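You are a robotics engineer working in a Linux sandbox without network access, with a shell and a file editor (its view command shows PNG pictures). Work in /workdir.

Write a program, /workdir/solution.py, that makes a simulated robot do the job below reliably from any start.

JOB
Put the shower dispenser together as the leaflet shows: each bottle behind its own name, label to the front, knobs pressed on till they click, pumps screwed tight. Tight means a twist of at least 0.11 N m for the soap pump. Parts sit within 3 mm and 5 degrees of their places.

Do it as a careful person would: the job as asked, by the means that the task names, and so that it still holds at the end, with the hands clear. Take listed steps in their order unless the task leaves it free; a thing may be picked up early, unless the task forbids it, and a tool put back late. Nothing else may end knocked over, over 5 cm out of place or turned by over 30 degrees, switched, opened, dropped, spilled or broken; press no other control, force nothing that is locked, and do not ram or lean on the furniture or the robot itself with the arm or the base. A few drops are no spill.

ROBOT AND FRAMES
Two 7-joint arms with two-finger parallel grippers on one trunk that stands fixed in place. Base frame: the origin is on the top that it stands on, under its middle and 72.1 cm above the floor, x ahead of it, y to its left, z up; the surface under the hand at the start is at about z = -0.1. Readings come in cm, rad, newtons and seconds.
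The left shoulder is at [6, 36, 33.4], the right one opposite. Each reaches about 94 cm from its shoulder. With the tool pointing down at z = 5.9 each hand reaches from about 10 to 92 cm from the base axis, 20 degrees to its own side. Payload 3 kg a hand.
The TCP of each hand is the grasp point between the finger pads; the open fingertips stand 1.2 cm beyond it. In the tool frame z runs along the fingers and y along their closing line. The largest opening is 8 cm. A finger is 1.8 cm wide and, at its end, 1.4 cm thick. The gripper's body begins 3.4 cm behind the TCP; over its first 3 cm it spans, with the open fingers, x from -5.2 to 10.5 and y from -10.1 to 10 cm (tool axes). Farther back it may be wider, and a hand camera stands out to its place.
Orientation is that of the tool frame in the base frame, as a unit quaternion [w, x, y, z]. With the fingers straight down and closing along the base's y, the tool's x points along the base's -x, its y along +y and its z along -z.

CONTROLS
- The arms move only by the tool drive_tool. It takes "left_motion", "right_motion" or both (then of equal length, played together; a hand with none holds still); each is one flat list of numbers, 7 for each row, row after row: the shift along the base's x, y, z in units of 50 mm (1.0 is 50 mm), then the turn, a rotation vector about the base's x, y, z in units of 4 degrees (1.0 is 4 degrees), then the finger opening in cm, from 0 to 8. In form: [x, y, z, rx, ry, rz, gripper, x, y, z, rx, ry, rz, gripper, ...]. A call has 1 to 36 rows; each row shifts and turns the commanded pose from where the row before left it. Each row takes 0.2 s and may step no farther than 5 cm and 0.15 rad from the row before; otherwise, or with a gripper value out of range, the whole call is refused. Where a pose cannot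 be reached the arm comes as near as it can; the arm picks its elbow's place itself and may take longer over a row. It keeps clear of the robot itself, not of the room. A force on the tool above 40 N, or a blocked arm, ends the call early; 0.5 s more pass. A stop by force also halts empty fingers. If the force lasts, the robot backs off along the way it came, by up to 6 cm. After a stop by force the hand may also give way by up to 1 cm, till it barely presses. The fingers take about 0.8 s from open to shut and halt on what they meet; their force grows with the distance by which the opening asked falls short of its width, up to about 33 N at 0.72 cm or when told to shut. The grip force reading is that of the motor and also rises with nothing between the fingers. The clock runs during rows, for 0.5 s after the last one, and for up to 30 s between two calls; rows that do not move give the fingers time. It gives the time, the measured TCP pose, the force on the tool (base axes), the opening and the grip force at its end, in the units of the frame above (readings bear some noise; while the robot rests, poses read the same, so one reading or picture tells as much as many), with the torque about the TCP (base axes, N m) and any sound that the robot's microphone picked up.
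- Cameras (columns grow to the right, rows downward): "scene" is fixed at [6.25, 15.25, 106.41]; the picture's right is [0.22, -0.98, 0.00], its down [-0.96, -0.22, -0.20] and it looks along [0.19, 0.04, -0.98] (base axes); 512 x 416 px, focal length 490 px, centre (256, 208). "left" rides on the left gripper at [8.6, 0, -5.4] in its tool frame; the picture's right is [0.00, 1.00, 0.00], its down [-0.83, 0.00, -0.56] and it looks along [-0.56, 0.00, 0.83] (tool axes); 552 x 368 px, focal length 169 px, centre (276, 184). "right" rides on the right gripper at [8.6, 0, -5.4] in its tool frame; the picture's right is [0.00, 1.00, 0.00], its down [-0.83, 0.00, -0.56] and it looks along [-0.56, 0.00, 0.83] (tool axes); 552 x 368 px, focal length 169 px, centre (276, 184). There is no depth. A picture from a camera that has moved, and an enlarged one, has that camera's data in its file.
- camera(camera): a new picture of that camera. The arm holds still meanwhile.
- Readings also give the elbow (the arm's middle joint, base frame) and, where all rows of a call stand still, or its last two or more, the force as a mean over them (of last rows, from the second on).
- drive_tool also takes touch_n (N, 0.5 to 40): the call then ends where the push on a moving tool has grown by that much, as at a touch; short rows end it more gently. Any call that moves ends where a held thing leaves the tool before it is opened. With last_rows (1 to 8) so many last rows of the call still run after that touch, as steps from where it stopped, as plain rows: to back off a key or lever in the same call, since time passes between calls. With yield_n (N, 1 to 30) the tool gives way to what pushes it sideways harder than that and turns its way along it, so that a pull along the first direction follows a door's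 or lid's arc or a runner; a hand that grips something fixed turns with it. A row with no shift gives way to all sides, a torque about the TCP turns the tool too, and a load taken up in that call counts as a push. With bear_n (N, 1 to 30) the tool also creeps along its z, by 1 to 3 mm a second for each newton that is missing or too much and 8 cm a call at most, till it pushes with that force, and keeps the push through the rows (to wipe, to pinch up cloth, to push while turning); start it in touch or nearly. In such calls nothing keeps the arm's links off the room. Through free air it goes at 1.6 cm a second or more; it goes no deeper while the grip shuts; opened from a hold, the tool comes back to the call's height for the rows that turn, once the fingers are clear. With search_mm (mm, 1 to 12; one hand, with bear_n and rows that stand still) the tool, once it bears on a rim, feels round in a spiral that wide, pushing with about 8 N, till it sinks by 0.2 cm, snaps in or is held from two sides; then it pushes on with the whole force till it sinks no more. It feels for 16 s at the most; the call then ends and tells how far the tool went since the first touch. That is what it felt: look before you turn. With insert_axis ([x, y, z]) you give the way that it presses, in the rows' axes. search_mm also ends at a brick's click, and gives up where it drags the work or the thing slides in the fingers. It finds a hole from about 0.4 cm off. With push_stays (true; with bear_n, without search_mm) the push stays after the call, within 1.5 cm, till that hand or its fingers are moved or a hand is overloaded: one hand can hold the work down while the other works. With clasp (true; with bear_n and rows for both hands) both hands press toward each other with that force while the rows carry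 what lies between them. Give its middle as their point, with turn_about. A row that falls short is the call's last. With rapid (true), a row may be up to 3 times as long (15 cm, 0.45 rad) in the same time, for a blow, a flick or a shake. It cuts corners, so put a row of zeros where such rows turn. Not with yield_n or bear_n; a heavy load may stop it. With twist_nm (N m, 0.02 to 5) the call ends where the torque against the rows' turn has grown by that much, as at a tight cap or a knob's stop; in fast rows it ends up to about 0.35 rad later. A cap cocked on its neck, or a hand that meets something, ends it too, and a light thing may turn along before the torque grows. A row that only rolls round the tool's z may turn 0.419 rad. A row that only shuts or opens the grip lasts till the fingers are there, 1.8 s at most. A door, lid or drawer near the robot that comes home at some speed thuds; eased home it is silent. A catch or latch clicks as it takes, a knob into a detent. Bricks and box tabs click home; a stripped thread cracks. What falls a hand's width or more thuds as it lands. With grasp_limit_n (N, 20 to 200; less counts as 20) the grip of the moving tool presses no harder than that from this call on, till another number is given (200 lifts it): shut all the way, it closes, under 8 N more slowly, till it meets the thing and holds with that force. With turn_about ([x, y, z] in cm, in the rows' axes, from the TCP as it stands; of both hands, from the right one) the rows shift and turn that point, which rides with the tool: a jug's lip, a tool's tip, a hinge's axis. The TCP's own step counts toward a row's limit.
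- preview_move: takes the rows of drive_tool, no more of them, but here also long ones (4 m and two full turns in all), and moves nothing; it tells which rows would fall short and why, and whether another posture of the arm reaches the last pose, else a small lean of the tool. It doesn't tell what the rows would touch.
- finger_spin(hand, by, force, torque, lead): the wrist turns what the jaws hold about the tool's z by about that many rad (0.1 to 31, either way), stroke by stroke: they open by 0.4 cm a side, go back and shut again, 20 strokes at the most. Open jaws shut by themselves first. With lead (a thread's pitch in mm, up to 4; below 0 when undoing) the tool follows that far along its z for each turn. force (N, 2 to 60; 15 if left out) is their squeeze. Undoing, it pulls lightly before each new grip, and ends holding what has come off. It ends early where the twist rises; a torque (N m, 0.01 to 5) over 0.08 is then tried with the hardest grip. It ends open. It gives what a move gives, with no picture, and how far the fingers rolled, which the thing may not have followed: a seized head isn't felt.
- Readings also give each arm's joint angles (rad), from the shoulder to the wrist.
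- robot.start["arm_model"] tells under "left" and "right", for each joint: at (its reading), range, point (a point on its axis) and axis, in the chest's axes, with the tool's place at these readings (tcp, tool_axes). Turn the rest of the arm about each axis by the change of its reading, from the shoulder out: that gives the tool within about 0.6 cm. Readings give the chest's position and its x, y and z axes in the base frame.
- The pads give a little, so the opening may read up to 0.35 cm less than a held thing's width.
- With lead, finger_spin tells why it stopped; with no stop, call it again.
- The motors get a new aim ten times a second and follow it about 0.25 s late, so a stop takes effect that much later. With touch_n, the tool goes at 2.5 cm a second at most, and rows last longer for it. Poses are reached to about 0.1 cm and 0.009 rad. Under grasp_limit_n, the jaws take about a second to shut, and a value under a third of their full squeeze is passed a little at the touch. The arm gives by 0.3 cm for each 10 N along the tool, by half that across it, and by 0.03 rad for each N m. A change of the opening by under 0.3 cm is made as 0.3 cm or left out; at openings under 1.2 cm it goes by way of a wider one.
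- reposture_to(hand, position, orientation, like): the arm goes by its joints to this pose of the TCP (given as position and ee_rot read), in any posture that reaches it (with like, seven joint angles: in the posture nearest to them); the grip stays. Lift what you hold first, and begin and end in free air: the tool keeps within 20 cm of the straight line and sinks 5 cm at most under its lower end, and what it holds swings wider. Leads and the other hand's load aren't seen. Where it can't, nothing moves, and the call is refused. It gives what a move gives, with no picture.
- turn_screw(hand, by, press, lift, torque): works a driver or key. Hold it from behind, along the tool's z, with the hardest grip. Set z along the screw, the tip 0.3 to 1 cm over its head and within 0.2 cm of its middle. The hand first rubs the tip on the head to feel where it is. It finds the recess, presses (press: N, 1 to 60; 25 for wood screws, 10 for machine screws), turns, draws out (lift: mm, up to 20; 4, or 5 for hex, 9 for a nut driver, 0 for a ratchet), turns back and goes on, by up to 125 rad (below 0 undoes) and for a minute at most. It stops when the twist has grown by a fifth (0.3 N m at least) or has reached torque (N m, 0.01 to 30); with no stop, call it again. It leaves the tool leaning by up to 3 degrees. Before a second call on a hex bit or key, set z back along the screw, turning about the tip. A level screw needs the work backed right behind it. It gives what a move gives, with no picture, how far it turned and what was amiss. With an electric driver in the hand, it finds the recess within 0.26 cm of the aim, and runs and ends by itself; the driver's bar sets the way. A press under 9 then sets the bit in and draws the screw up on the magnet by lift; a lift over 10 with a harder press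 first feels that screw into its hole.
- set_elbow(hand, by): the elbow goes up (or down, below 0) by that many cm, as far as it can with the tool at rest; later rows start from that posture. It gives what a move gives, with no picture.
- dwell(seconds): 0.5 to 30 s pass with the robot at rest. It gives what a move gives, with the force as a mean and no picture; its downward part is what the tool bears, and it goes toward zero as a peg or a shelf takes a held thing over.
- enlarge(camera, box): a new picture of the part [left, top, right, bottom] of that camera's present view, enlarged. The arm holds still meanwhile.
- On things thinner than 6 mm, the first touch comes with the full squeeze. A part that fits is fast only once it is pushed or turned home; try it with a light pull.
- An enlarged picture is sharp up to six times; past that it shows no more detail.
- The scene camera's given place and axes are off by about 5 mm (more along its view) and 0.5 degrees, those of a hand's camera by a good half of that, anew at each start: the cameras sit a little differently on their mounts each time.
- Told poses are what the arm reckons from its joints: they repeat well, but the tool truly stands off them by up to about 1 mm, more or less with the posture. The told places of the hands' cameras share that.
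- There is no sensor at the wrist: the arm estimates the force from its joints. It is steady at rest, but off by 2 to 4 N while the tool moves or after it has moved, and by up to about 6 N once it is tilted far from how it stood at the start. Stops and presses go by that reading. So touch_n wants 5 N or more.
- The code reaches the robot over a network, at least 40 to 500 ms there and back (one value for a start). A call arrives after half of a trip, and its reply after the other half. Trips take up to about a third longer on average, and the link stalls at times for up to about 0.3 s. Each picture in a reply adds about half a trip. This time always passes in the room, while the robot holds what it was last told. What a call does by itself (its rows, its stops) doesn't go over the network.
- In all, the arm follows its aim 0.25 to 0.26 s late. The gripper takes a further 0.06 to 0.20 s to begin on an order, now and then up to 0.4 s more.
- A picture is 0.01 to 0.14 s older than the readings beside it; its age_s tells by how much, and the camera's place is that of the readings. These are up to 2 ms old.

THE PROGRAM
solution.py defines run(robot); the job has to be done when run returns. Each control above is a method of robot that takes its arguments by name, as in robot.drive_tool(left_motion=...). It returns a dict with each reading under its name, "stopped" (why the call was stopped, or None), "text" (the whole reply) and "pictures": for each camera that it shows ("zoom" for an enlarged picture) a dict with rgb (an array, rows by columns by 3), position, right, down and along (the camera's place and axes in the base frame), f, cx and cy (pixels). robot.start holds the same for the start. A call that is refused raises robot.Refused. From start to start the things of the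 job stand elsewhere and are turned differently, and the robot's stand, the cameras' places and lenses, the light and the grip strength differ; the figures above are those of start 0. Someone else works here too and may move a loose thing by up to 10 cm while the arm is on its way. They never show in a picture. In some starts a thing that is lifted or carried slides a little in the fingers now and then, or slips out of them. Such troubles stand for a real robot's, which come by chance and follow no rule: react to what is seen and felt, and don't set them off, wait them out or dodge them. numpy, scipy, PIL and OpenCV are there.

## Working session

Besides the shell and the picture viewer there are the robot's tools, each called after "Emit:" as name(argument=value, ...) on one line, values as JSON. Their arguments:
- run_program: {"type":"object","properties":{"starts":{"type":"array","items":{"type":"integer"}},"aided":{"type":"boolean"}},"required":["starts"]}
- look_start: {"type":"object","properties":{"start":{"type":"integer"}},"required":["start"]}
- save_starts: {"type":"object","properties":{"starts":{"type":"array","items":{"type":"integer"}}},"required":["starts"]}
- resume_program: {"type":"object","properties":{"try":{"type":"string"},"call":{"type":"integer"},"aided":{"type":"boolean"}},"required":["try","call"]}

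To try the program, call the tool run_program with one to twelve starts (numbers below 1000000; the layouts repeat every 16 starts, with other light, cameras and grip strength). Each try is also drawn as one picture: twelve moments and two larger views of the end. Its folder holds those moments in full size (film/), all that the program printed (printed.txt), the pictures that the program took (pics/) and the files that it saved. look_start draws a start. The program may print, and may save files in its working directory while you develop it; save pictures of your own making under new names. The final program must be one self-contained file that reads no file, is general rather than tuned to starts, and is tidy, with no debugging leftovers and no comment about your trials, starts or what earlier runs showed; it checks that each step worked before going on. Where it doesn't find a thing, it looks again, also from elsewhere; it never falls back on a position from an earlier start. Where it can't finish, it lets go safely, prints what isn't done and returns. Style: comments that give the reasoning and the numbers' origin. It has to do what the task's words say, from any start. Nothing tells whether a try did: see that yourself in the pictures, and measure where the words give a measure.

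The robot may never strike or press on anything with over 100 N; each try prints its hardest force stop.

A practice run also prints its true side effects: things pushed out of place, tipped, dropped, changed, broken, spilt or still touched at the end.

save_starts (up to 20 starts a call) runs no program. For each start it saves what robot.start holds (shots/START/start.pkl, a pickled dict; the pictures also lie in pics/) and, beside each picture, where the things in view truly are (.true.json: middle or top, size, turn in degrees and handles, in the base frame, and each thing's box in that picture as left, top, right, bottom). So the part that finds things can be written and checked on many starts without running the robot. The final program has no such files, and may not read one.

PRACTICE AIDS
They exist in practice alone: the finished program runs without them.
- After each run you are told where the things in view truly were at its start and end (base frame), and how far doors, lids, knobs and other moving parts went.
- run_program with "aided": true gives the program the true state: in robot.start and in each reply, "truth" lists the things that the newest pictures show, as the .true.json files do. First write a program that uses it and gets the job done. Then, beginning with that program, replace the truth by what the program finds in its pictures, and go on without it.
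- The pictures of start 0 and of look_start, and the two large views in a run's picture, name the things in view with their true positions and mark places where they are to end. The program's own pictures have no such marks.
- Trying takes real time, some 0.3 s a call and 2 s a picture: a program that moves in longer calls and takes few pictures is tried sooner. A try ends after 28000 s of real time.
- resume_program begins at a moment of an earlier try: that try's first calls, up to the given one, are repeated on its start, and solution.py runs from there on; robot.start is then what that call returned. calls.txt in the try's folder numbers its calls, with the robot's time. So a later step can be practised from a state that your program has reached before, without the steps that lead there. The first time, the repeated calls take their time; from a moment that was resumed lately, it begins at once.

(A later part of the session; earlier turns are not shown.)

```bash
cd /workdir; cat src/55_kit.py src/70_eyes.py
```

```text
# ---------------------------------------------------------------------------
# The kit: how each part is held and where it belongs
# ---------------------------------------------------------------------------

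def pointing_down(yaw, pitch=0.0):
    """Tool axes with the fingers down. The hand camera looks along the heading yaw; pitch lowers its gaze."""
    return spin(z=yaw) @ spin(y=np.pi + pitch)


ALL_ROUND = rad(np.arange(0, 360, 30))
HALF_TURNS = (0, np.pi)
# A hand may lean about its closing line, which helps near an arm's foot and beside tall things.
LEANS = (0, 0.3, -0.3, 0.6, -0.6)
FINE_LEANS = (*LEANS, 0.15, -0.15, 0.45, -0.45, 0.8, -0.8)


def holds_at(places, yaws, leans=LEANS):
    """(cost, tool pose in the part's frame) for each (x, y, z, cost) place of the grasp point."""
    return [(cost + 3 * abs(lean), shift(x, y, z) @ pointing_down(yaw, lean))
            for x, y, z, cost in places for yaw in yaws for lean in leans]


def lying(shape, roll=0.0):
    """The pose of a shape that has fallen over, on the table's top and centred on the origin."""
    pose = spin(y=np.pi / 2) @ spin(z=roll)
    corners = apply(pose, shape.corners[shape.corners[:, 2] >= 0])
    return shift(*-corners.mean(0)[:2], -corners[:, 2].min()) @ pose


# Where to take a part that has fallen over: (distance above its axis, height on the part, cost).
# The distance keeps the fingertips off the table, and the palm off a bottle's body.
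FALLEN_GRASPS = {BOTTLE: [(1.4, 6.5, 0), (1.4, 4.0, 0.3), (0, 10.7, 1.0)],
                 KNOB: [(0.55, 1.4, 0), (0.55, 0.5, 0.5)], PUMP: [(0.2, 1.2, 0)]}
# (height, width): below that height a part is wider than where it is usually held.
LOWER_WIDTHS = {BOTTLE: (9.0, 5.2), PUMP: (2.6, 3.2)}
# Less good holds for tight corners: a knob off the pads' middle, a bottle from the side.
SPARE_HOLDS = {KNOB: [(cost, spin(z=yaw) @ hold) for yaw in rad(np.arange(0, 360, 6)) for cost, hold in
                      holds_at([(x, 0, 1.65, 1.0) for x in (0.5, -0.5)], [0], np.arange(-0.9, 0.91, 0.15))],
               BOTTLE: holds_at([(0, 0, 10.7, 0)], ALL_ROUND + rad(15), (*LEANS, 0.9, -0.9, -1.2))}


class Part(Thing):
    """A thing that goes into the dispenser."""

    def __init__(self, name, shape, colour, rests, period, width, holds, seats, entry):
        super().__init__(name, shape, colour, rests, period)
        self.width = width          # between the fingers, in its usual holds
        self.holds = holds
        self.fallen = False         # whether it has to be stood up before it can go in
        self.seats = seats          # poses in the caddy's frame, all equally right
        self.entry = entry          # how far above its seat it can first touch something
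        self.seat = None            # its pose in the caddy's frame, once it is in there
        self.done = False           # seen in its seat and, for a knob or a pump, made fast
        self.doubts = 0             # how often it has looked wrong there
        self.clicked = False        # of a knob
        self.turned = 0.0           # of a pump: how far down its thread it is (rad)
        self.clues = np.zeros(4)    # of a bottle, for each side from the front on: 1 has the label, -1 is bare

    def width_at(self, hold):
        height, width = LOWER_WIDTHS.get(self.shape, (-np.inf, None))
        return width if hold[2, 3] < height else self.width

    def present_holds(self, cornered):
        """A fallen part is best taken with the hand leaning toward its top, so that the hand can also stand it up."""
        if not self.fallen:
            return self.holds + SPARE_HOLDS.get(self.shape, []) * cornered
        sides = ALL_ROUND[::3] if self.shape is BOTTLE else ALL_ROUND if tilt(self.pose) > 2.7 else \
            np.arctan2(self.pose[2, 1], self.pose[2, 0]) + np.array([0, 0.2, -0.2] if cornered else [0])
        holds = [(cost + abs(lean - 0.8), spin(z=side) @ shift(x, 0, z) @ pointing_down(yaw, lean * np.cos(yaw)))
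                 for side in sides for x, z, cost in FALLEN_GRASPS[self.shape]
                 for yaw in HALF_TURNS for lean in np.arange(0.05, 2.7, 0.15)]
        gaps = Blocks([(self.shape, np.eye(4))]).gap(*carried(np.array([hold for _, hold in holds]), HAND_BALLS))
        return [(cost, hold) for (cost, hold), gap in zip(holds, gaps) if gap > 0.4 and tilt(self.pose @ hold) > 1.9]

    @property
    def facing(self):
        """Whether it is known which side is its front."""
        return self.shape is not BOTTLE or self.clues[0] > self.clues[1:].max() + 0.3

    @property
    def is_ready(self):
        return self.facing and not self.fallen


class Kit:
    def __init__(self):
        upright = [np.eye(4)]
        self.leaflet = Thing("leaflet", LEAFLET, "print", upright)
        self.caddy = Thing("caddy", CADDY, "dark", upright)
        self.rack = Thing("rack", RACK, "wood", upright)
        # No finger fits between the seated dish and the wall behind it, so it is pinched by its front rim,
        # with the fingertips 0.3 cm above the caddy's lip.
        self.dish = Part("drip dish", DISH, "pale", upright, np.pi, 0.3,
                         holds_at([(x, y, 1.8, abs(x) / 5) for x in (0, 3.5, -3.5, 7, -7) for y in (1.85, -1.85)],
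                                  HALF_TURNS, FINE_LEANS),
                         [shift(0, DISH_Y, FLOOR) @ spin(z=yaw) for yaw in HALF_TURNS], 3.3)
        # By the neck, so that the hand may face any way. The name plates will give the seats.
        self.bottles = [Part(f"{name} bottle", BOTTLE, colour, [*upright, lying(BOTTLE)], np.pi / 2, 2.4,
                             holds_at([(0, 0, 10.7, 0)], ALL_ROUND), [], 4.0) for colour, name in BOTTLE_NAMES.items()]
        # The fingertips stay above its underside, which comes to lie on the bottles.
        self.bar = Part("locking bar", BAR, "pale", [shift(z=BAR_REST), np.eye(4)], np.pi, 4.0,
                        holds_at([(x, 0, 1.33, abs(x) / 2) for x in (0, 1.5, -1.5, 5.3, -5.3)], HALF_TURNS, FINE_LEANS),
                        [shift(0, ROW_Y, SHOULDER) @ spin(z=yaw) for yaw in HALF_TURNS], 2.9)
        self.knobs = [Part(f"{nth} knob", KNOB, "pale", [*upright, lying(KNOB)], 0, 1.9,
                           holds_at([(0, 0, 1.5, 0)], rad(np.arange(0, 360, 10)), FINE_LEANS),
                           [shift(x, ROW_Y, SHOULDER + BAR_THICK) @ spin(z=yaw)
                            for x in (-POST_X, POST_X) for yaw in ALL_ROUND], 1.4) for nth in ("first", "second")]
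        # By the head, with the nozzle between the fingers: at the collar they would sweep into the knobs.
        self.pumps = [Part(f"{nth} pump", PUMP, "dark", [shift(z=RACK_HIGH), *(lying(PUMP, roll) for roll in HALF_TURNS)],
                           2 * np.pi, 2.3,
                           holds_at([(0, 0, 4.0, 0)], rad([90, -90]), (0,))
                           + holds_at([(0, 0, 4.0, 0.5)], rad([65, 90, 115, -65, -90, -115])),
                           [shift(x, ROW_Y, THREAD_TOP) for x in (-PITCH, 0, PITCH)], TUBE + 1.2)
                      for nth in ("first", "second", "third")]
        self.parts = [self.dish, *self.bottles, self.bar, *self.knobs, *self.pumps]     # in the leaflet's order
        self.things = [self.leaflet, self.caddy, self.rack, *self.parts]

    def seated(self):
        return [part for part in self.parts if part.seat is not None]

    def free_seats(self, part):
        taken = [other.seat for other in self.seated() if other is not part and other.shape is part.shape]
        return [seat for seat in part.seats if all(apart(seat, other) > 2 for other in taken)]

    def put(self, part, seat):
        part.seat, part.pose = seat, self.caddy.pose @ seat

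    def move_caddy(self, pose):
        self.caddy.pose = pose
        for part in self.seated():
            part.pose = pose @ part.seat


# ---------------------------------------------------------------------------
# Looking
# ---------------------------------------------------------------------------

MOUNT_SPREAD = [0.4] * 3 + [0.006] * 3      # how far a hand camera sits off its given place (cm, rad)
POSTURE_SPREAD = [0.03] * 3 + [0.0007] * 3  # how far the told pose errs from one posture to the next


class Eyes:
    """Takes pictures, calibrates the hand cameras, and finds and measures things."""

    def __init__(self, body):
        self.body, self.room, self.robot = body, body.room, body.robot
        self.mount_error = {camera: np.zeros(6) for camera in (*HANDS, "scene")}

    def view(self, picture, camera):
        body = self.body
        view = View(picture, camera, self.mount_error[camera], body.opening(camera) if camera in HANDS else None)
        view.colours = Colours(view.rgb)
        # A hand camera sees its own hand from so near that balls are no use for that.
        balls = [body.arms[hand].balls(body.joints(hand)) if hand == camera else body.balls(hand) for hand in HANDS]
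        view.robot = robot_pixels(view, body.fixed, (np.vstack([centres[0] for centres, _ in balls]),
                                                     np.hstack([radii for _, radii in balls])))
        return view

    def wide(self, camera):
        self.body.settle()
        return self.view(self.robot.camera(camera=camera)["pictures"][camera], camera)

    def close(self, hand, points, spare=1.0):
        """An enlarged picture from the hand's camera that takes in these points, and spare cm round them."""
        self.body.settle()
        start = self.robot.start["pictures"][hand]
        size = np.array(start["rgb"].shape[1::-1])
        seen = apply(inverse(self.body.tool(hand) @ MOUNT @ nudge(self.mount_error[hand])), points)
        depth = np.maximum(seen[:, 2:], 2)
        low, high = (np.clip(end((seen[:, :2] + side * spare) / depth * start["f"], 0) + size / 2, 0, size)
                     for end, side in ((np.min, -1), (np.max, 1)))
        extent = np.ceil(size * np.clip(np.max((high - low) / size), 1 / 6, 1))     # sharp up to six times
        corner = np.clip(np.round((low + high - extent) / 2), 0, size - extent)
        reply = self.robot.enlarge(camera=hand, box=[int(v) for v in (*corner, *(corner + extent))])
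        return self.view(reply["pictures"]["zoom"], hand)

    def stand_over(self, hand, spot, heights, yaws, pitches=(0.0, 0.3), behind=(0.0, 0.35)):
        """Bring the hand's camera over a spot, or a share of its height behind it. False if it can't."""
        poses = []
        for height, yaw, pitch, back in itertools.product(heights, yaws, pitches, behind):
            eye = shift(*spot[:2], self.room.level + height) @ spin(z=yaw) @ shift(x=-back * height)
            poses.append(frame(eye[:3, 3]) @ pointing_down(yaw, pitch) @ frame(-MOUNT[:3, 3]))
        body = self.body
        poses, blocks = np.array(poses), body.surroundings()
        poses = poses[body.travel_slack(poses, body.travel_balls(hand), blocks) > 0]
        costs, joints = body.follow(hand, poses[:, None], blocks)
        for k in np.argsort(costs)[:3]:
            if np.isfinite(costs[k]):
                try:
                    body.travel(hand, joints[k, 0])
                    return True
                except NoWay:
                    continue
        return False

    # -- calibration ------------------------------------------------------------

    def find_fingers(self, hand, views):
        """A first calibration: shift the camera until the fingers' edges lie on those that all views share."""
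        view = views[0]
        slopes = [np.dstack([cv2.Sobel(v.smooth(0.8), -1, *order) for order in ((1, 0), (0, 1))]) for v in views]
        shared = np.mean([np.tanh(2 * np.linalg.norm(slope, axis=2)) for slope in slopes], 0)
        dark = np.mean([v.colours["dark"] for v in views], 0)
        edges, pads = [], []
        for shape, pose in view.fingers():
            to_camera = inverse(view.told) @ pose
            edges.append(apply(to_camera, shape.points[shape.edges_from(inverse(to_camera)[:3, 3])[::3]]))
            pad = shape.solids[0]
            pads.append(apply(to_camera, pad.mean(0) + 0.7 * (pad - pad.mean(0))))
        trials = np.array(list(itertools.product(np.arange(-1.2, 1.21, 0.1), repeat=3)))
        score = sum(sample(image, view.pixels(np.vstack(points) - trials[:, None])).mean(1)
                    for image, points in ((shared, edges), (0.5 * dark, pads)))
        self.mount_error[hand][:3] = trials[score.argmax()]

    def finger_views(self, hand):
        pad = apply(shift(y=self.body.opening(hand) / 2), FINGER.solids[0])
        return [self.close(hand, apply(self.body.tool(hand), pad * (1, side, 1)), 1.2) for side in (1, -1)]

    def calibrate(self, finger_views, thing, views):
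        """Fit both cameras' mounts, and the table's height, to the fingers and to one thing seen from all round."""
        def camera(view, x, posture=0):
            first = 6 * HANDS.index(view.camera)
            return inverse(view.told @ nudge(x[first:first + 6] + posture))

        sightings = [Sighting(view, shape, lambda x, v=view, p=pose: camera(v, x) @ p, weight=0.3)
                     for view in finger_views for shape, pose in view.fingers()]
        sightings += [Sighting(view, thing.shape, screens=self.room.placed([thing]),
                               locate=lambda x, v=view, k=18 + 6 * k: camera(v, x, x[k:k + 6]) @ thing.pose @ nudge(x[12:18]))
                      for k, view in enumerate(views)]
        spread = 2 * MOUNT_SPREAD + [2, 2, 1, 0.001, 0.001, 0.2] + len(views) * POSTURE_SPREAD
        x = np.zeros(len(spread))
        x[:12] = np.hstack([self.mount_error[hand] for hand in HANDS])
        x = fit(sightings[:-len(views)], spread[:12] + [0] * (len(x) - 12), (0.25, 0.1), x)
        x = fit(sightings[-len(views):], [0] * 12 + spread[12:18] + [0] * (len(x) - 18), (1.6, 0.8, 0.4), x)
        x = fit(sightings, spread, (0.2, 0, 0), x)
        for k, hand in enumerate(HANDS):
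            self.mount_error[hand][:] = x[6 * k:6 * k + 6]
        support = [sighting.support(x) for sighting in sightings[-len(views):]]
        thing.pose = thing.pose @ nudge(x[12:18])
        return min(support)

    # -- finding and measuring ----------------------------------------------------

    def judge(self, thing, pose, views, hidden):
        """Mean likeness over the views that show that place; one glimpse of it counts for little."""
        scores, shares = np.array([likeness(view, thing, pose, mask) for view, mask in zip(views, hidden)]).T
        return float(scores @ shares ** 2 / (np.sum(shares ** 2) + 0.15))

    def hidden(self, view, thing):
        return view.robot | covered(view, self.room.placed([thing, *thing.bearers]))

    def misleading(self, view, thing):
        """The pixels that show walls or floor, or the dark plates under the arms."""
        half = self.room.width / 2 - 1.5
        top = Shape([box(2 - TABLE_DEEP, -1.5, -half, half, -1, 0)], 99)
        plates = [(PLATE, pose) for shape, pose in self.body.fixed if shape is FOOT and thing.colour == "dark"]
        return covered(view, plates) | ~covered(view, [(top, self.room.table)])

    def search(self, thing, views, rests=None):
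        """The best (score, pose) for the thing in these pictures, leaving out what known things explain."""
        hidden = [self.hidden(view, thing) | self.misleading(view, thing) for view in views]
        headings = heading(self.room.table) + rad(np.arange(-130, -49, 4)) if thing.shape is LEAFLET else None
        found = []
        for rest in rests or thing.rests[:1]:
            for view, mask in zip(views, hidden):
                for _, pose in distinct(thing, search_view(view, thing, rest, self.room.level, mask, headings), 4):
                    found.append((self.judge(thing, pose, views, hidden), pose))
        # Most likely it is still where it was. That counts most for the dish, which looks the same a rib further on.
        trials = [(1.0, pose, (1.5, 0.7, 0)) for _, pose in distinct(thing, found, 5)]
        trials += [(1.12 if thing.shape is DISH else 1.03, thing.pose, (0.6, 0.2, 0))] * (thing.pose is not None)
        best = (0.0, None)
        for favour, pose, reaches in trials:
            pose, support = self.measure(thing, pose, views, reaches=reaches)
            score = favour * self.judge(thing, pose, views, hidden) * (0.6 + 0.5 * support)
            best = max(best, (score, pose), key=lambda entry: entry[0])
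        return best

    def search_freely(self, thing, views, guess):
        """(score, pose) of a thing near the guess that may lie any way, also on or against others."""
        alike = [(other.shape, other.pose) for other in self.room.things if other is not thing and other.pose is not None
                 and (other.colour in (thing.colour, "print") or (other.shape is BOTTLE and thing.colour == "pale"))]
        hidden = [view.robot | self.misleading(view, thing) | covered(view, alike)
                  | (covered(view, self.room.placed([thing])) & (view.colours[thing.colour] < 0.4)) for view in views]
        found = search_space(views, hidden, thing, apply(guess, thing.shape.middle), self.room.level, self.room.blocks([thing]))
        trials = [guess] + [pose for _, pose in distinct(thing, found, 8)]
        # Colour alone hardly tells top from bottom.
        over = frame(thing.shape.middle) @ spin(x=np.pi) @ frame(-thing.shape.middle)
        trials += [pose @ over for pose in trials[:3]]
        best = (0.0, None)
        for pose in trials:
            if thing.shape is not BAR or tilt(pose) < np.pi / 2:
                pose, support = self.measure_freely(thing, pose, views)
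                score = support * np.sqrt(max(self.judge(thing, pose, views, hidden), 0))
                print('      trial', P(pose), round(support, 2), round(score, 2)) #DEV
                best = max(best, (score, pose), key=lambda entry: entry[0])
        return best

    def measure_freely(self, thing, pose, views):
        spread = (1, 1, 1, 0.3, 0.3, 0.3 if thing.period else 0)
        reaches = np.array([1.2, 0.6, 0.3, 0.1, 0]) * min(1, thing.shape.radius / 4)
        return self.measure(thing, pose, views, spread, reaches, pose @ frame(thing.shape.middle), slack=0.03)

    def measure(self, thing, pose, views, spread=(2, 2, 0.02, 0, 0, 0.3), reaches=(0.8, 0.3, 0), axes=None, riders=(),
                slack=0.0):
        """Refine a pose on the pictures' edges: (pose, share of edges found).

        spread is in the frame axes. riders are things that sit on this one and move with it.
        slack is how far each picture's camera may be off to the side."""
        axes = frame(pose[:3, 3]) if axes is None else axes

        def locate(k, place):
            return lambda x: shift(*x[6 + 2 * k:8 + 2 * k]) @ inverse(views[k].pose) @ axes @ nudge(x[:6]) @ inverse(axes) @ place

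        sightings = [Sighting(view, member.shape, locate(k, place), self.room.placed([member]),
                              0.05 if view.camera == "scene" else 1.0)
                     for member, place in [(thing, pose), *((rider, rider.pose) for rider in riders)]
                     for k, view in enumerate(views)]
        x = fit(sightings, [*spread, *[slack] * 2 * len(views)], reaches)
        support = [sighting.support(x) for sighting in sightings]
        counts = [len(sighting.points) * sighting.weight + 1e-6 for sighting in sightings]
        return axes @ nudge(x[:6]) @ inverse(axes) @ pose, float(np.average(support, weights=counts))
```

```bash
cd /workdir; cat src/60_body.py
```

```text
# ---------------------------------------------------------------------------
# Moving
# ---------------------------------------------------------------------------

class Trouble(Exception):
    """A step did not work out. The job then looks again and repeats it."""


class NoWay(Trouble):
    """A move cannot be made; nothing has been touched."""


def other_than(hand):
    return HANDS[hand == "left"]


def between(one, other, share):
    twist = turn_vector(other[:3, :3] @ one[:3, :3].T)
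    return frame(one[:3, 3] + share * (other[:3, 3] - one[:3, 3]), turn(share * twist) @ one[:3, :3])


def load_balls(shape, grip):
    """Balls over a held part's surface, in the tool frame."""
    points = np.unique(np.round(shape.points / 1.5), axis=0, return_index=True)[1]
    return np.c_[apply(grip, shape.points[points]), np.full(len(points), 0.3)]


class Body:
    """The robot, with its latest readings. It knows the room and keeps the arms clear of it."""

    WALL_GAP = 2.5          # the walls are known to about 1.5 cm
    TRAVEL_GAP = 2.5        # between a travelling hand, or its load, and other things
    ARM_GAP = 9.0           # between the two arms: reposture_to wants about 8 cm ...
    NEAR_GAP = 4.5          # ... and drive_tool about 4

    def __init__(self, robot, room):
        self.robot, self.room = robot, room
        self.readings = dict(robot.start)
        self.arms = {hand: Arm(robot.start, hand) for hand in HANDS}
        self.asked = {hand: 8.0 for hand in HANDS}      # the opening that each hand was last told
        self.load = {hand: None for hand in HANDS}      # (thing, its pose in the tool frame)
        self.trail = {hand: [] for hand in HANDS}       # tool poses that lead back to travelling height
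        self.fixed = [(STAND, np.eye(4)), (BOOM, BOOM_POSE)] \
            + [(FOOT, shift(*arm.shoulder[:2])) for arm in self.arms.values()]
        self.fixed_blocks = Blocks(self.fixed)
        self.feet = {hand: Blocks([foot]) for hand, foot in zip(HANDS, self.fixed[2:])}
        self.random = np.random.default_rng(0)
        self.still = True
        self.heard = ""

    def call(self, control, **arguments):
        try:
            reply = getattr(self.robot, control)(**arguments)
        except self.robot.Refused as refusal:
            raise NoWay(f"{control} was refused: {refusal}") from None
        self.readings.update(reply)
        self.still = control == "dwell"
        self.heard += "".join(line for line in reply["text"].splitlines() if line.startswith("heard"))
        for hand, load in self.load.items():
            if load:
                part, grip = load
                part.pose = self.tool(hand) @ grip
                if self.opening(hand) < 0.5 * part.width_at(inverse(grip)):
                    self.load[hand] = None
                    part.lose()
                    raise Trouble(f"the {part.name} slipped out of the fingers")
        return reply

    def settle(self):
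        """The arm creeps on by about half a millimetre after a move."""
        if not self.still:
            self.call("dwell", seconds=0.5)

    def joints(self, hand):
        return np.array(self.readings[f"{hand}_joint angles"], float)

    def opening(self, hand):
        return self.readings[f"{hand}_gripper_width"]

    def force(self, hand):
        return np.array(self.readings[f"{hand}_ft_force"], float)

    def tool(self, hand):
        axes = Rotation.from_quat(np.roll(self.readings[f"{hand}_ee_rot"], -1)).as_matrix()
        return frame(self.readings[f"{hand}_position"], axes)

    def balls(self, hand, joints=None):
        """Arm and hand together, for each posture."""
        joints = self.joints(hand) if joints is None else joints
        arm = self.arms[hand]
        parts = arm.balls(joints), carried(arm.tool_pose(joints), HAND_HULL)
        return np.hstack([part[0] for part in parts]), np.hstack([part[1] for part in parts])

    # -- clearance ----------------------------------------------------------

    def tool_gap(self, poses, balls, blocks, floor=0.0):
        """Gap between balls that ride on the tool and the table or the things on it."""
        centres, radii = carried(poses, balls)
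        above = (centres[..., 2] - radii).min(1) - self.room.level - floor
        return np.minimum(np.minimum(above, blocks.gap(centres, radii)), self.fixed_blocks.gap(centres, radii))

    def travel_slack(self, poses, balls, blocks):
        return self.tool_gap(poses, balls, blocks, self.room.cruise) - self.TRAVEL_GAP

    def arm_slack(self, hand, joints, blocks, travelling):
        """How much more room than needed the arm has from walls, things and the robot's own parts."""
        arm = self.arms[hand]
        centres, radii = self.balls(hand, joints)
        links = np.r_[arm.ball_links, np.full(len(HAND_HULL), 7)]

        def of(first, last):
            chosen = (links >= first) & (links <= last)
            return centres[:, chosen], radii[chosen]

        outer = of(2, 6)
        body = carried(arm.tool_pose(joints), HAND_BALLS)
        foot = self.feet[other_than(hand)]
        shoulder = self.arms[other_than(hand)].shoulder[None, None], np.array([10.0])
        return np.min([self.room.wall_gap(*of(2, 7)) - self.WALL_GAP,
                       (outer[0][..., 2] - outer[1]).min(1) - travelling * self.room.cruise - 2,
                       blocks.gap(*of(2, 5)) - 1.5, blocks.gap(*of(6, 6)) - 0.3,
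                       self.fixed_blocks.gap(*outer) - 1.5, self.fixed_blocks.gap(*body) - 1.2,
                       foot.gap(*outer, 13.0) - (self.ARM_GAP if travelling else self.NEAR_GAP),
                       ball_gap(of(2, 7), shoulder) - travelling * self.ARM_GAP,
                       foot.gap(*body, 8.0) - travelling * self.NEAR_GAP,
                       ball_gap(of(0, 1), of(5, 6)) - 1, ball_gap(of(0, 3), body) - 1.5], 0)

    def travel_balls(self, hand):
        balls = [HAND_BALLS, finger_balls(self.opening(hand))]
        if self.load[hand]:
            balls.append(load_balls(self.load[hand][0].shape, self.load[hand][1]))
        return np.vstack(balls)

    def surroundings(self, *but):
        return self.room.blocks([*but, *(load[0] for load in self.load.values() if load)])

    # -- choosing postures ----------------------------------------------------

    def strain(self, hand, joints, slack):
        return self.arms[hand].awkwardness(joints) + 0.25 * np.maximum(3 - slack, 0) ** 2

    def follow(self, hand, lines, blocks, travelling=True):
        """The best postures along each line of tool poses: (costs, joints). No way costs infinity."""
        arm, lines = self.arms[hand], np.array(lines)
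        costs, chosen = np.full(len(lines), np.inf), np.zeros(lines.shape[:2] + (7,))
        if not len(lines):
            return costs, chosen
        if len(lines) > 100:    # in lots, to spare memory
            lots = [self.follow(hand, lines[k:k + 100], blocks, travelling) for k in range(0, len(lines), 100)]
            return tuple(np.concatenate(column) for column in zip(*lots))
        seeds = [np.vstack([self.joints(hand), arm.seeds(line[0], 0 if travelling else 10, self.random)])
                 for line in lines]
        owner = np.repeat(np.arange(len(lines)), len(seeds[0]))
        path, cost = np.vstack(seeds)[:, None], np.zeros(len(owner))
        for k in range(lines.shape[1]):
            joints, good = arm.solve(lines[owner, k], path[:, -1])
            if k:
                good &= np.abs(joints - path[:, -1])[:, :6].max(1) < 0.7
            if not good.any():
                return costs, chosen
            slack = np.full(len(good), -1.0)
            slack[good] = self.arm_slack(hand, joints[good], blocks, travelling)
            cost = np.maximum(cost, self.strain(hand, joints, slack))
            good = slack > 0
            path, cost, owner = np.hstack([path, joints[:, None]])[good], cost[good], owner[good]
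            if not good.any():
                return costs, chosen
        cost += 0.1 * np.abs(path[:, -1] - self.joints(hand)).max(1)
        for k in np.argsort(-cost):
            costs[owner[k]], chosen[owner[k]] = cost[k], path[k, 1:]
        return costs, chosen

    def dips(self, hand, goals, heights, openings, blocks):
        """Like follow, for going straight up from each tool pose among the things."""
        costs, chosen = np.full(len(goals), np.inf), np.zeros((len(goals), 2, 7))
        poses = np.repeat(goals[:, None], 2 + int(max(heights) / 2), 1)
        poses[..., 2, 3] += np.linspace(0, heights, poses.shape[1]).T

        def gaps(lines, balls):
            return self.tool_gap(lines.reshape(-1, 4, 4), balls, blocks).reshape(len(lines), -1).min(1)

        body, fingers = gaps(poses, HAND_BALLS), np.zeros(len(goals))
        for opening in set(openings):
            fingers[openings == opening] = gaps(poses[openings == opening], finger_balls(opening))
        free = (body > 0.5) & (fingers > 0)
        costs[free], chosen[free] = self.follow(hand, poses[free][:, [0, -1]], blocks, False)
        return costs + np.maximum(1.8 - body, 0), chosen

    def way_out(self, hand, joints, balls, blocks, load, load_blocks):
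        """Postures, joined by straight tool moves, from one among the things to one fit for travel; or None."""
        arm, ways, count = self.arms[hand], [(0.0, [joints])], 150
        both = np.vstack([balls, load])

        def gaps(poses):
            return np.minimum(self.tool_gap(poses, balls, blocks), self.tool_gap(poses, load, load_blocks))

        least = min(0.8, gaps(arm.tool_pose(joints))[0] - 0.1)
        # Straight up if that is roomy; else random legs, each round going on from the best ends so far.
        for tries in (1, count, count, count):
            parents = self.random.integers(len(ways), size=tries)
            now, cost = np.array([ways[k][1][-1] for k in parents]), np.array([ways[k][0] for k in parents])
            starts = arm.tool_pose(now)
            wild = self.random.uniform(0, 1, (tries, 1)) * (np.arange(tries)[:, None] > 0)
            moves, twists = wild * self.random.normal(0, 8, (tries, 3)), wild * self.random.normal(0, 0.3, (tries, 3))
            centres, radii = carried(starts, both)
            short = self.room.level + self.room.cruise + self.TRAVEL_GAP - (centres[..., 2] - radii).min(1)
            moves[:, 2] = (np.maximum(short, 0) + 2.5) * np.where(np.arange(tries) % 3 == 2, 1 - wild[:, 0], 1 + wild[:, 0] / 4)
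            cost += 0.03 * np.linalg.norm(moves, axis=1) + 0.5 * np.linalg.norm(twists, axis=1)
            alive = np.arange(tries)
            for share in np.linspace(0.1, 1, 10):
                poses = starts[alive]
                poses[:, :3, :3] = Rotation.from_rotvec(share * twists[alive]).as_matrix() @ poses[:, :3, :3]
                poses[:, :3, 3] += share * moves[alive]
                moved, good = arm.solve(poses, now[alive], rounds=12)
                slack, gap = self.arm_slack(hand, moved, blocks, False), gaps(poses)
                good &= (np.abs(moved - now[alive]).max(1) < 0.3) & (slack > 0) & (gap > least)
                now[alive] = moved
                cost[alive] += 0.1 * (self.strain(hand, moved, slack) + 2 * np.maximum(2 - gap, 0))
                alive = alive[good]
                if not len(alive):
                    break
            else:
                slack = np.minimum(self.arm_slack(hand, now[alive], blocks, True),
                                   self.travel_slack(arm.tool_pose(now[alive]), both, blocks))
                if slack.max() > 0:
                    k = min(alive[slack > 0], key=lambda k: cost[k] + 0.5 * arm.awkwardness(now[k]))
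                    return ways[parents[k]][1] + [now[k]]
                best = alive[np.argsort(cost[alive] - 0.3 * slack)[:8]]
                ways = ways[:1] + [(cost[k], ways[parents[k]][1] + [now[k]]) for k in best]
        return None

    def free_steps(self, hand, poses, blocks, balls):
        """How many of these tool poses, which lead on from the present one, the arm can pass through."""
        arm, joints = self.arms[hand], [self.joints(hand)]
        for pose in poses:
            reached, good = arm.solve(pose, joints[-1:])
            if not good[0]:
                break
            joints.append(reached[0])
        joints = np.array(joints)
        slacks = np.array([self.arm_slack(hand, joints, blocks, False),
                           self.tool_gap(arm.tool_pose(joints), balls, blocks) - 0.8,
                           ball_gap(self.balls(hand, joints), self.balls(other_than(hand))) - self.NEAR_GAP])
        return int(np.cumprod(np.all(slacks >= np.minimum(slacks[:, :1] - 0.1, 0), 0)).sum()) - 1

    def is_free(self, hand, goal):
        """Whether the tool, with its load, can go straight from here to a pose close by."""
        poses = [between(self.tool(hand), goal, k / 6) for k in range(1, 7)]
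        return self.free_steps(hand, poses, self.surroundings(), self.travel_balls(hand)) == len(poses)

    def can_glide(self, hand, poses):
        """Ask the robot itself whether it can go through these poses, since its own limits are what counts."""
        rows = []
        for here, there in zip([self.tool(hand), *poses], poses):
            leg = np.r_[(there[:3, 3] - here[:3, 3]) / 5, np.degrees(turn_vector(there[:3, :3] @ here[:3, :3].T)) / 4]
            rows += [*(leg / 4).tolist(), self.asked[hand]] * 4
        text = self.robot.preview_move(**{f"{hand}_motion": rows})["text"]
        if "fall short" in text: print('   preview', text[:260]) #DEV
        return "fall short" not in text

    def route(self, hand, goal, past_other=True):
        """Postures from here to the goal, such that even joint moves between them are clear; else None."""
        arm, start = self.arms[hand], self.joints(hand)
        blocks, balls = self.surroundings(), self.travel_balls(hand)
        other = self.balls(other_than(hand))
        ends = arm.tool_pose([start, goal])
        # A load is kept as upright as the arm allows: an open bottle should not lean, and others may shift.
        upright, lean = self.load[hand][1][:3, 2] if self.load[hand] else None, 20

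        def slacks(joints):
            poses = arm.tool_pose(joints)
            rows = [self.arm_slack(hand, joints, blocks, True), self.travel_slack(poses, balls, blocks)]
            if past_other:
                rows += [ball_gap(self.balls(hand, joints), other) - self.ARM_GAP,
                         ball_gap(carried(poses, balls[len(HAND_BALLS):]), other) - self.NEAR_GAP]
            if upright is not None:
                rows.append((lean - np.degrees(np.arccos(np.clip(poses[:, 2, :3] @ upright, -1, 1)))) / 10)
            return np.array(rows)

        least = np.minimum(slacks(np.array([start, goal])).min(1, keepdims=True) - 0.4, 0)

        def clear(one, other):
            steps = np.linspace(one, other, 3 + int(np.abs(other - one).max() / 0.04))
            tips = arm.tool_pose(steps)[:, :3, 3]
            # reposture_to itself allows the tool 20 cm off the straight line and 5 cm under its ends.
            straight = np.linalg.norm(tips - np.linspace(tips[0], tips[-1], len(tips)), axis=1).max() < 15
            return straight and tips[:, 2].min() > min(tips[[0, -1], 2]) - 3 and np.all(slacks(steps) >= least)

        if clear(start, goal):
            return [goal]
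        nodes, known = np.array([start, goal]), {(0, 1): False}
        for spread, lean in ((4, 20), (12, 20), (20, 40), (30, 60), (30, 90)):
            shares = np.r_[0, 0, 1, 1, self.random.uniform(0, 1, 40)]
            poses = [shift(*self.random.normal(0, spread, 2) * (0 < share < 1), self.random.uniform(2, 10 + spread))
                     @ between(*ends, share) for share in shares]
            seeds = start + shares[:, None] * (goal - start)
            for pose, seeded in zip(poses, arm.tool_pose(seeds)):
                # Turn about the vertical the way the joints do, which need not be the short way.
                gap = seeded[:2, :3] @ pose[:2, :3].T
                pose[:3, :3] = turn(UP * np.arctan2(gap[1, 0] - gap[0, 1], np.trace(gap))) @ pose[:3, :3]
            seeds = np.clip(seeds + self.random.normal(0, spread / 50, seeds.shape), arm.low + 0.1, arm.high - 0.1)
            # Out of a tight corner it helps to move some joints before the others.
            mixed = np.where(self.random.uniform(size=(spread - 4, 7)) < 0.5, start, goal)
            swung = [np.r_[one[0], other[1:]] for one, other in ((start, goal), (goal, start)) if spread == 12]
            joints = np.vstack([arm.solve(np.array(poses), seeds, spare=0.1)[0], seeds[:spread - 4], mixed, *swung])
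            nodes = np.vstack([nodes, joints[np.all(slacks(joints) > 0.3, 0)]])
            lengths = 1 + np.linalg.norm(nodes[:, None] - nodes, axis=2) + 0.2 * arm.awkwardness(nodes)
            for _ in range(150):
                for (i, j), good in known.items():
                    if not good:
                        lengths[i, j] = lengths[j, i] = np.inf
                before = dijkstra(lengths, indices=1, return_predecessors=True)[1]
                if before[0] < 0:
                    break
                order = [0]
                while order[-1] != 1:
                    order.append(before[order[-1]])
                legs = [tuple(sorted(leg)) for leg in zip(order, order[1:])]
                for leg in legs:
                    if leg not in known:
                        known[leg] = clear(*nodes[list(leg)])
                if all(known[leg] for leg in legs):
                    return list(nodes[order[1:]])
        return None

    # -- moves ----------------------------------------------------------------

    def swing(self, hand, route, splits=3):
        for joints in route:
            pose = self.arms[hand].tool_pose(joints)[0]
            try:
                reply = self.call("reposture_to", hand=hand, position=pose[:3, 3].tolist(), like=joints.tolist(),
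                                  orientation=np.roll(Rotation.from_matrix(pose[:3, :3]).as_quat(), 1).tolist())
            except NoWay:
                # A long swing that the robot refuses with a load often goes in shorter ones.
                if not splits:
                    raise
                self.swing(hand, [(self.joints(hand) + joints) / 2, joints], splits - 1)
                continue
            if np.abs(self.joints(hand) - joints).max() > 0.3: print('   POSTURE', joints, self.joints(hand)) #DEV
            if reply["stopped"]:
                raise Trouble(reply["stopped"])

    def make_way(self, hand, passing, working):
        """Take the other arm away if it is near postures that this one will travel through or work in."""
        idle = other_than(hand)
        centres, radii = self.balls(hand, np.array([*passing, *working]))
        margins = np.array([self.ARM_GAP] * len(passing) + [self.NEAR_GAP] * len(working))
        swept = centres.reshape(1, -1, 3), (margins[:, None] + radii).ravel()
        now = ball_gap(self.balls(idle), swept)[0]
        if now > 2:
            return
        foot = shift(*self.arms[idle].shoulder[:2])
        spots = [[foot @ spin(z=bearing) @ shift(out, 0, high) @ pointing_down(0)]
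                 for bearing in rad(np.arange(-100, 101, 20)) for out in (32, 42, 52) for high in (34, 48)]
        costs, joints = self.follow(idle, spots, self.surroundings())
        gaps, beside = np.array([[ball_gap(self.balls(idle, posture), other)[0] for other in (swept, self.balls(hand))]
                                 for posture in joints[:, 0]]).T
        costs = np.where((gaps > now + 0.5) & (beside > self.ARM_GAP),
                         costs - 0.3 * np.minimum(gaps, 16) - 2 * np.minimum(gaps, 2), np.inf)
        for k in np.argsort(costs)[:6]:
            route = np.isfinite(costs[k]) and self.route(idle, joints[k, 0])
            if route:
                with contextlib.suppress(NoWay):
                    return self.swing(idle, route)

    def travel(self, hand, goal, then=()):
        """Go through free air to a posture. then: postures that will follow, which need room too."""
        for either in HANDS:
            self.rise(either)
        route = self.route(hand, goal, past_other=False)
        if route:
            legs = zip([self.joints(hand)] + route, route)
            self.make_way(hand, [joints for leg in legs for joints in np.linspace(*leg, 10)], then)
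            route = self.route(hand, goal)
        if not route:
            raise NoWay(f"no clear way for the {hand} arm")
        self.swing(hand, route)

    def descend(self, hand, poses):
        """Go in among the things, slowly enough to stop at a touch, and remember the way back."""
        for pose in poses:
            self.trail[hand].append(self.tool(hand))
            self.glide(hand, pose, touch_n=12.0)
        self.trail[hand].append(self.tool(hand))

    def rise(self, hand):
        """Go back the way the hand came, then straight up until hand and load are fit for travel."""
        trail = self.trail[hand]
        if trail and trail[-1][2, 3] > self.tool(hand)[2, 3] + 0.2:
            # No part weighs near 12 N, so a load that pulls back that hard is caught on something.
            guard = {"touch_n": 12.0} if self.load[hand] else {}
            if self.step(hand, UP * (trail[-1][2, 3] - self.tool(hand)[2, 3]), speed=5.0, **guard)["stopped"] and guard:
                raise Trouble(f"the {self.release(hand).name} is stuck")
        while trail:
            pose = trail.pop()
            if apart(pose, self.tool(hand)) > 0.5 or angle_between(pose, self.tool(hand)) > 0.05:
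                self.step_to(hand, pose)
        arm, here, joints = self.arms[hand], self.tool(hand), [self.joints(hand)]
        poses = np.array([shift(z=up) @ here for up in range(25)])
        slack = self.travel_slack(poses, self.travel_balls(hand), self.surroundings())
        if slack[0] >= -0.5:
            return
        top = 0
        for up in range(1, int(np.argmax(slack >= min(0, slack.max() - 0.1))) + 1):
            joints, good = arm.solve(poses[up], joints, spare=0.01)
            if not good[0]:
                break
            top = up
        if top:
            self.step_to(hand, poses[top])

    def step(self, hand, move=(0, 0, 0), twist=(0, 0, 0), speed=12.0, rate=0.6, wait=0, **options):
        """Shift (cm) and turn (rad) the tool evenly, at speed cm/s or rate rad/s; then wait some rows."""
        count = int(np.ceil(max(np.linalg.norm(move) / speed, np.linalg.norm(twist) / rate, 0.1) / 0.2))
        count = min(count, 36 - wait)
        row = [*np.divide(move, 5 * count), *np.degrees(twist) / (4 * count), self.asked[hand]]
        rows = row * count + [0, 0, 0, 0, 0, 0, self.asked[hand]] * wait
        return self.call("drive_tool", **{f"{hand}_motion": [float(v) for v in rows]}, **options)

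    def step_to(self, hand, goal, **options):
        here = self.tool(hand)
        return self.step(hand, goal[:3, 3] - here[:3, 3], turn_vector(goal[:3, :3] @ here[:3, :3].T), **options)

    def glide(self, hand, goal, **options):
        """A straight move that should meet nothing."""
        reply = self.step_to(hand, goal, **options)
        if reply["stopped"]:
            raise Trouble(reply["stopped"])
        if apart(self.tool(hand), goal) > 1.0:
            raise Trouble(f"the {hand} hand fell short of its goal")

    def glide_exactly(self, hand, goal, within=0.04):
        """One move ends up to a millimetre off; small further ones take up the rest."""
        for _ in range(3):
            self.glide(hand, goal, speed=4.0, wait=2)
            if apart(self.tool(hand), goal) < within and angle_between(self.tool(hand), goal) < within / 8:
                break

    def set_opening(self, hand, width, **options):
        self.asked[hand] = float(np.clip(width, 0, 8))
        return self.step(hand, **options)

    def release(self, hand, spare=1.0):
        """Let go of the load, and return it."""
        (part, grip), self.load[hand] = self.load[hand], None
        self.set_opening(hand, part.width_at(inverse(grip)) + spare, wait=3)
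        return part
```

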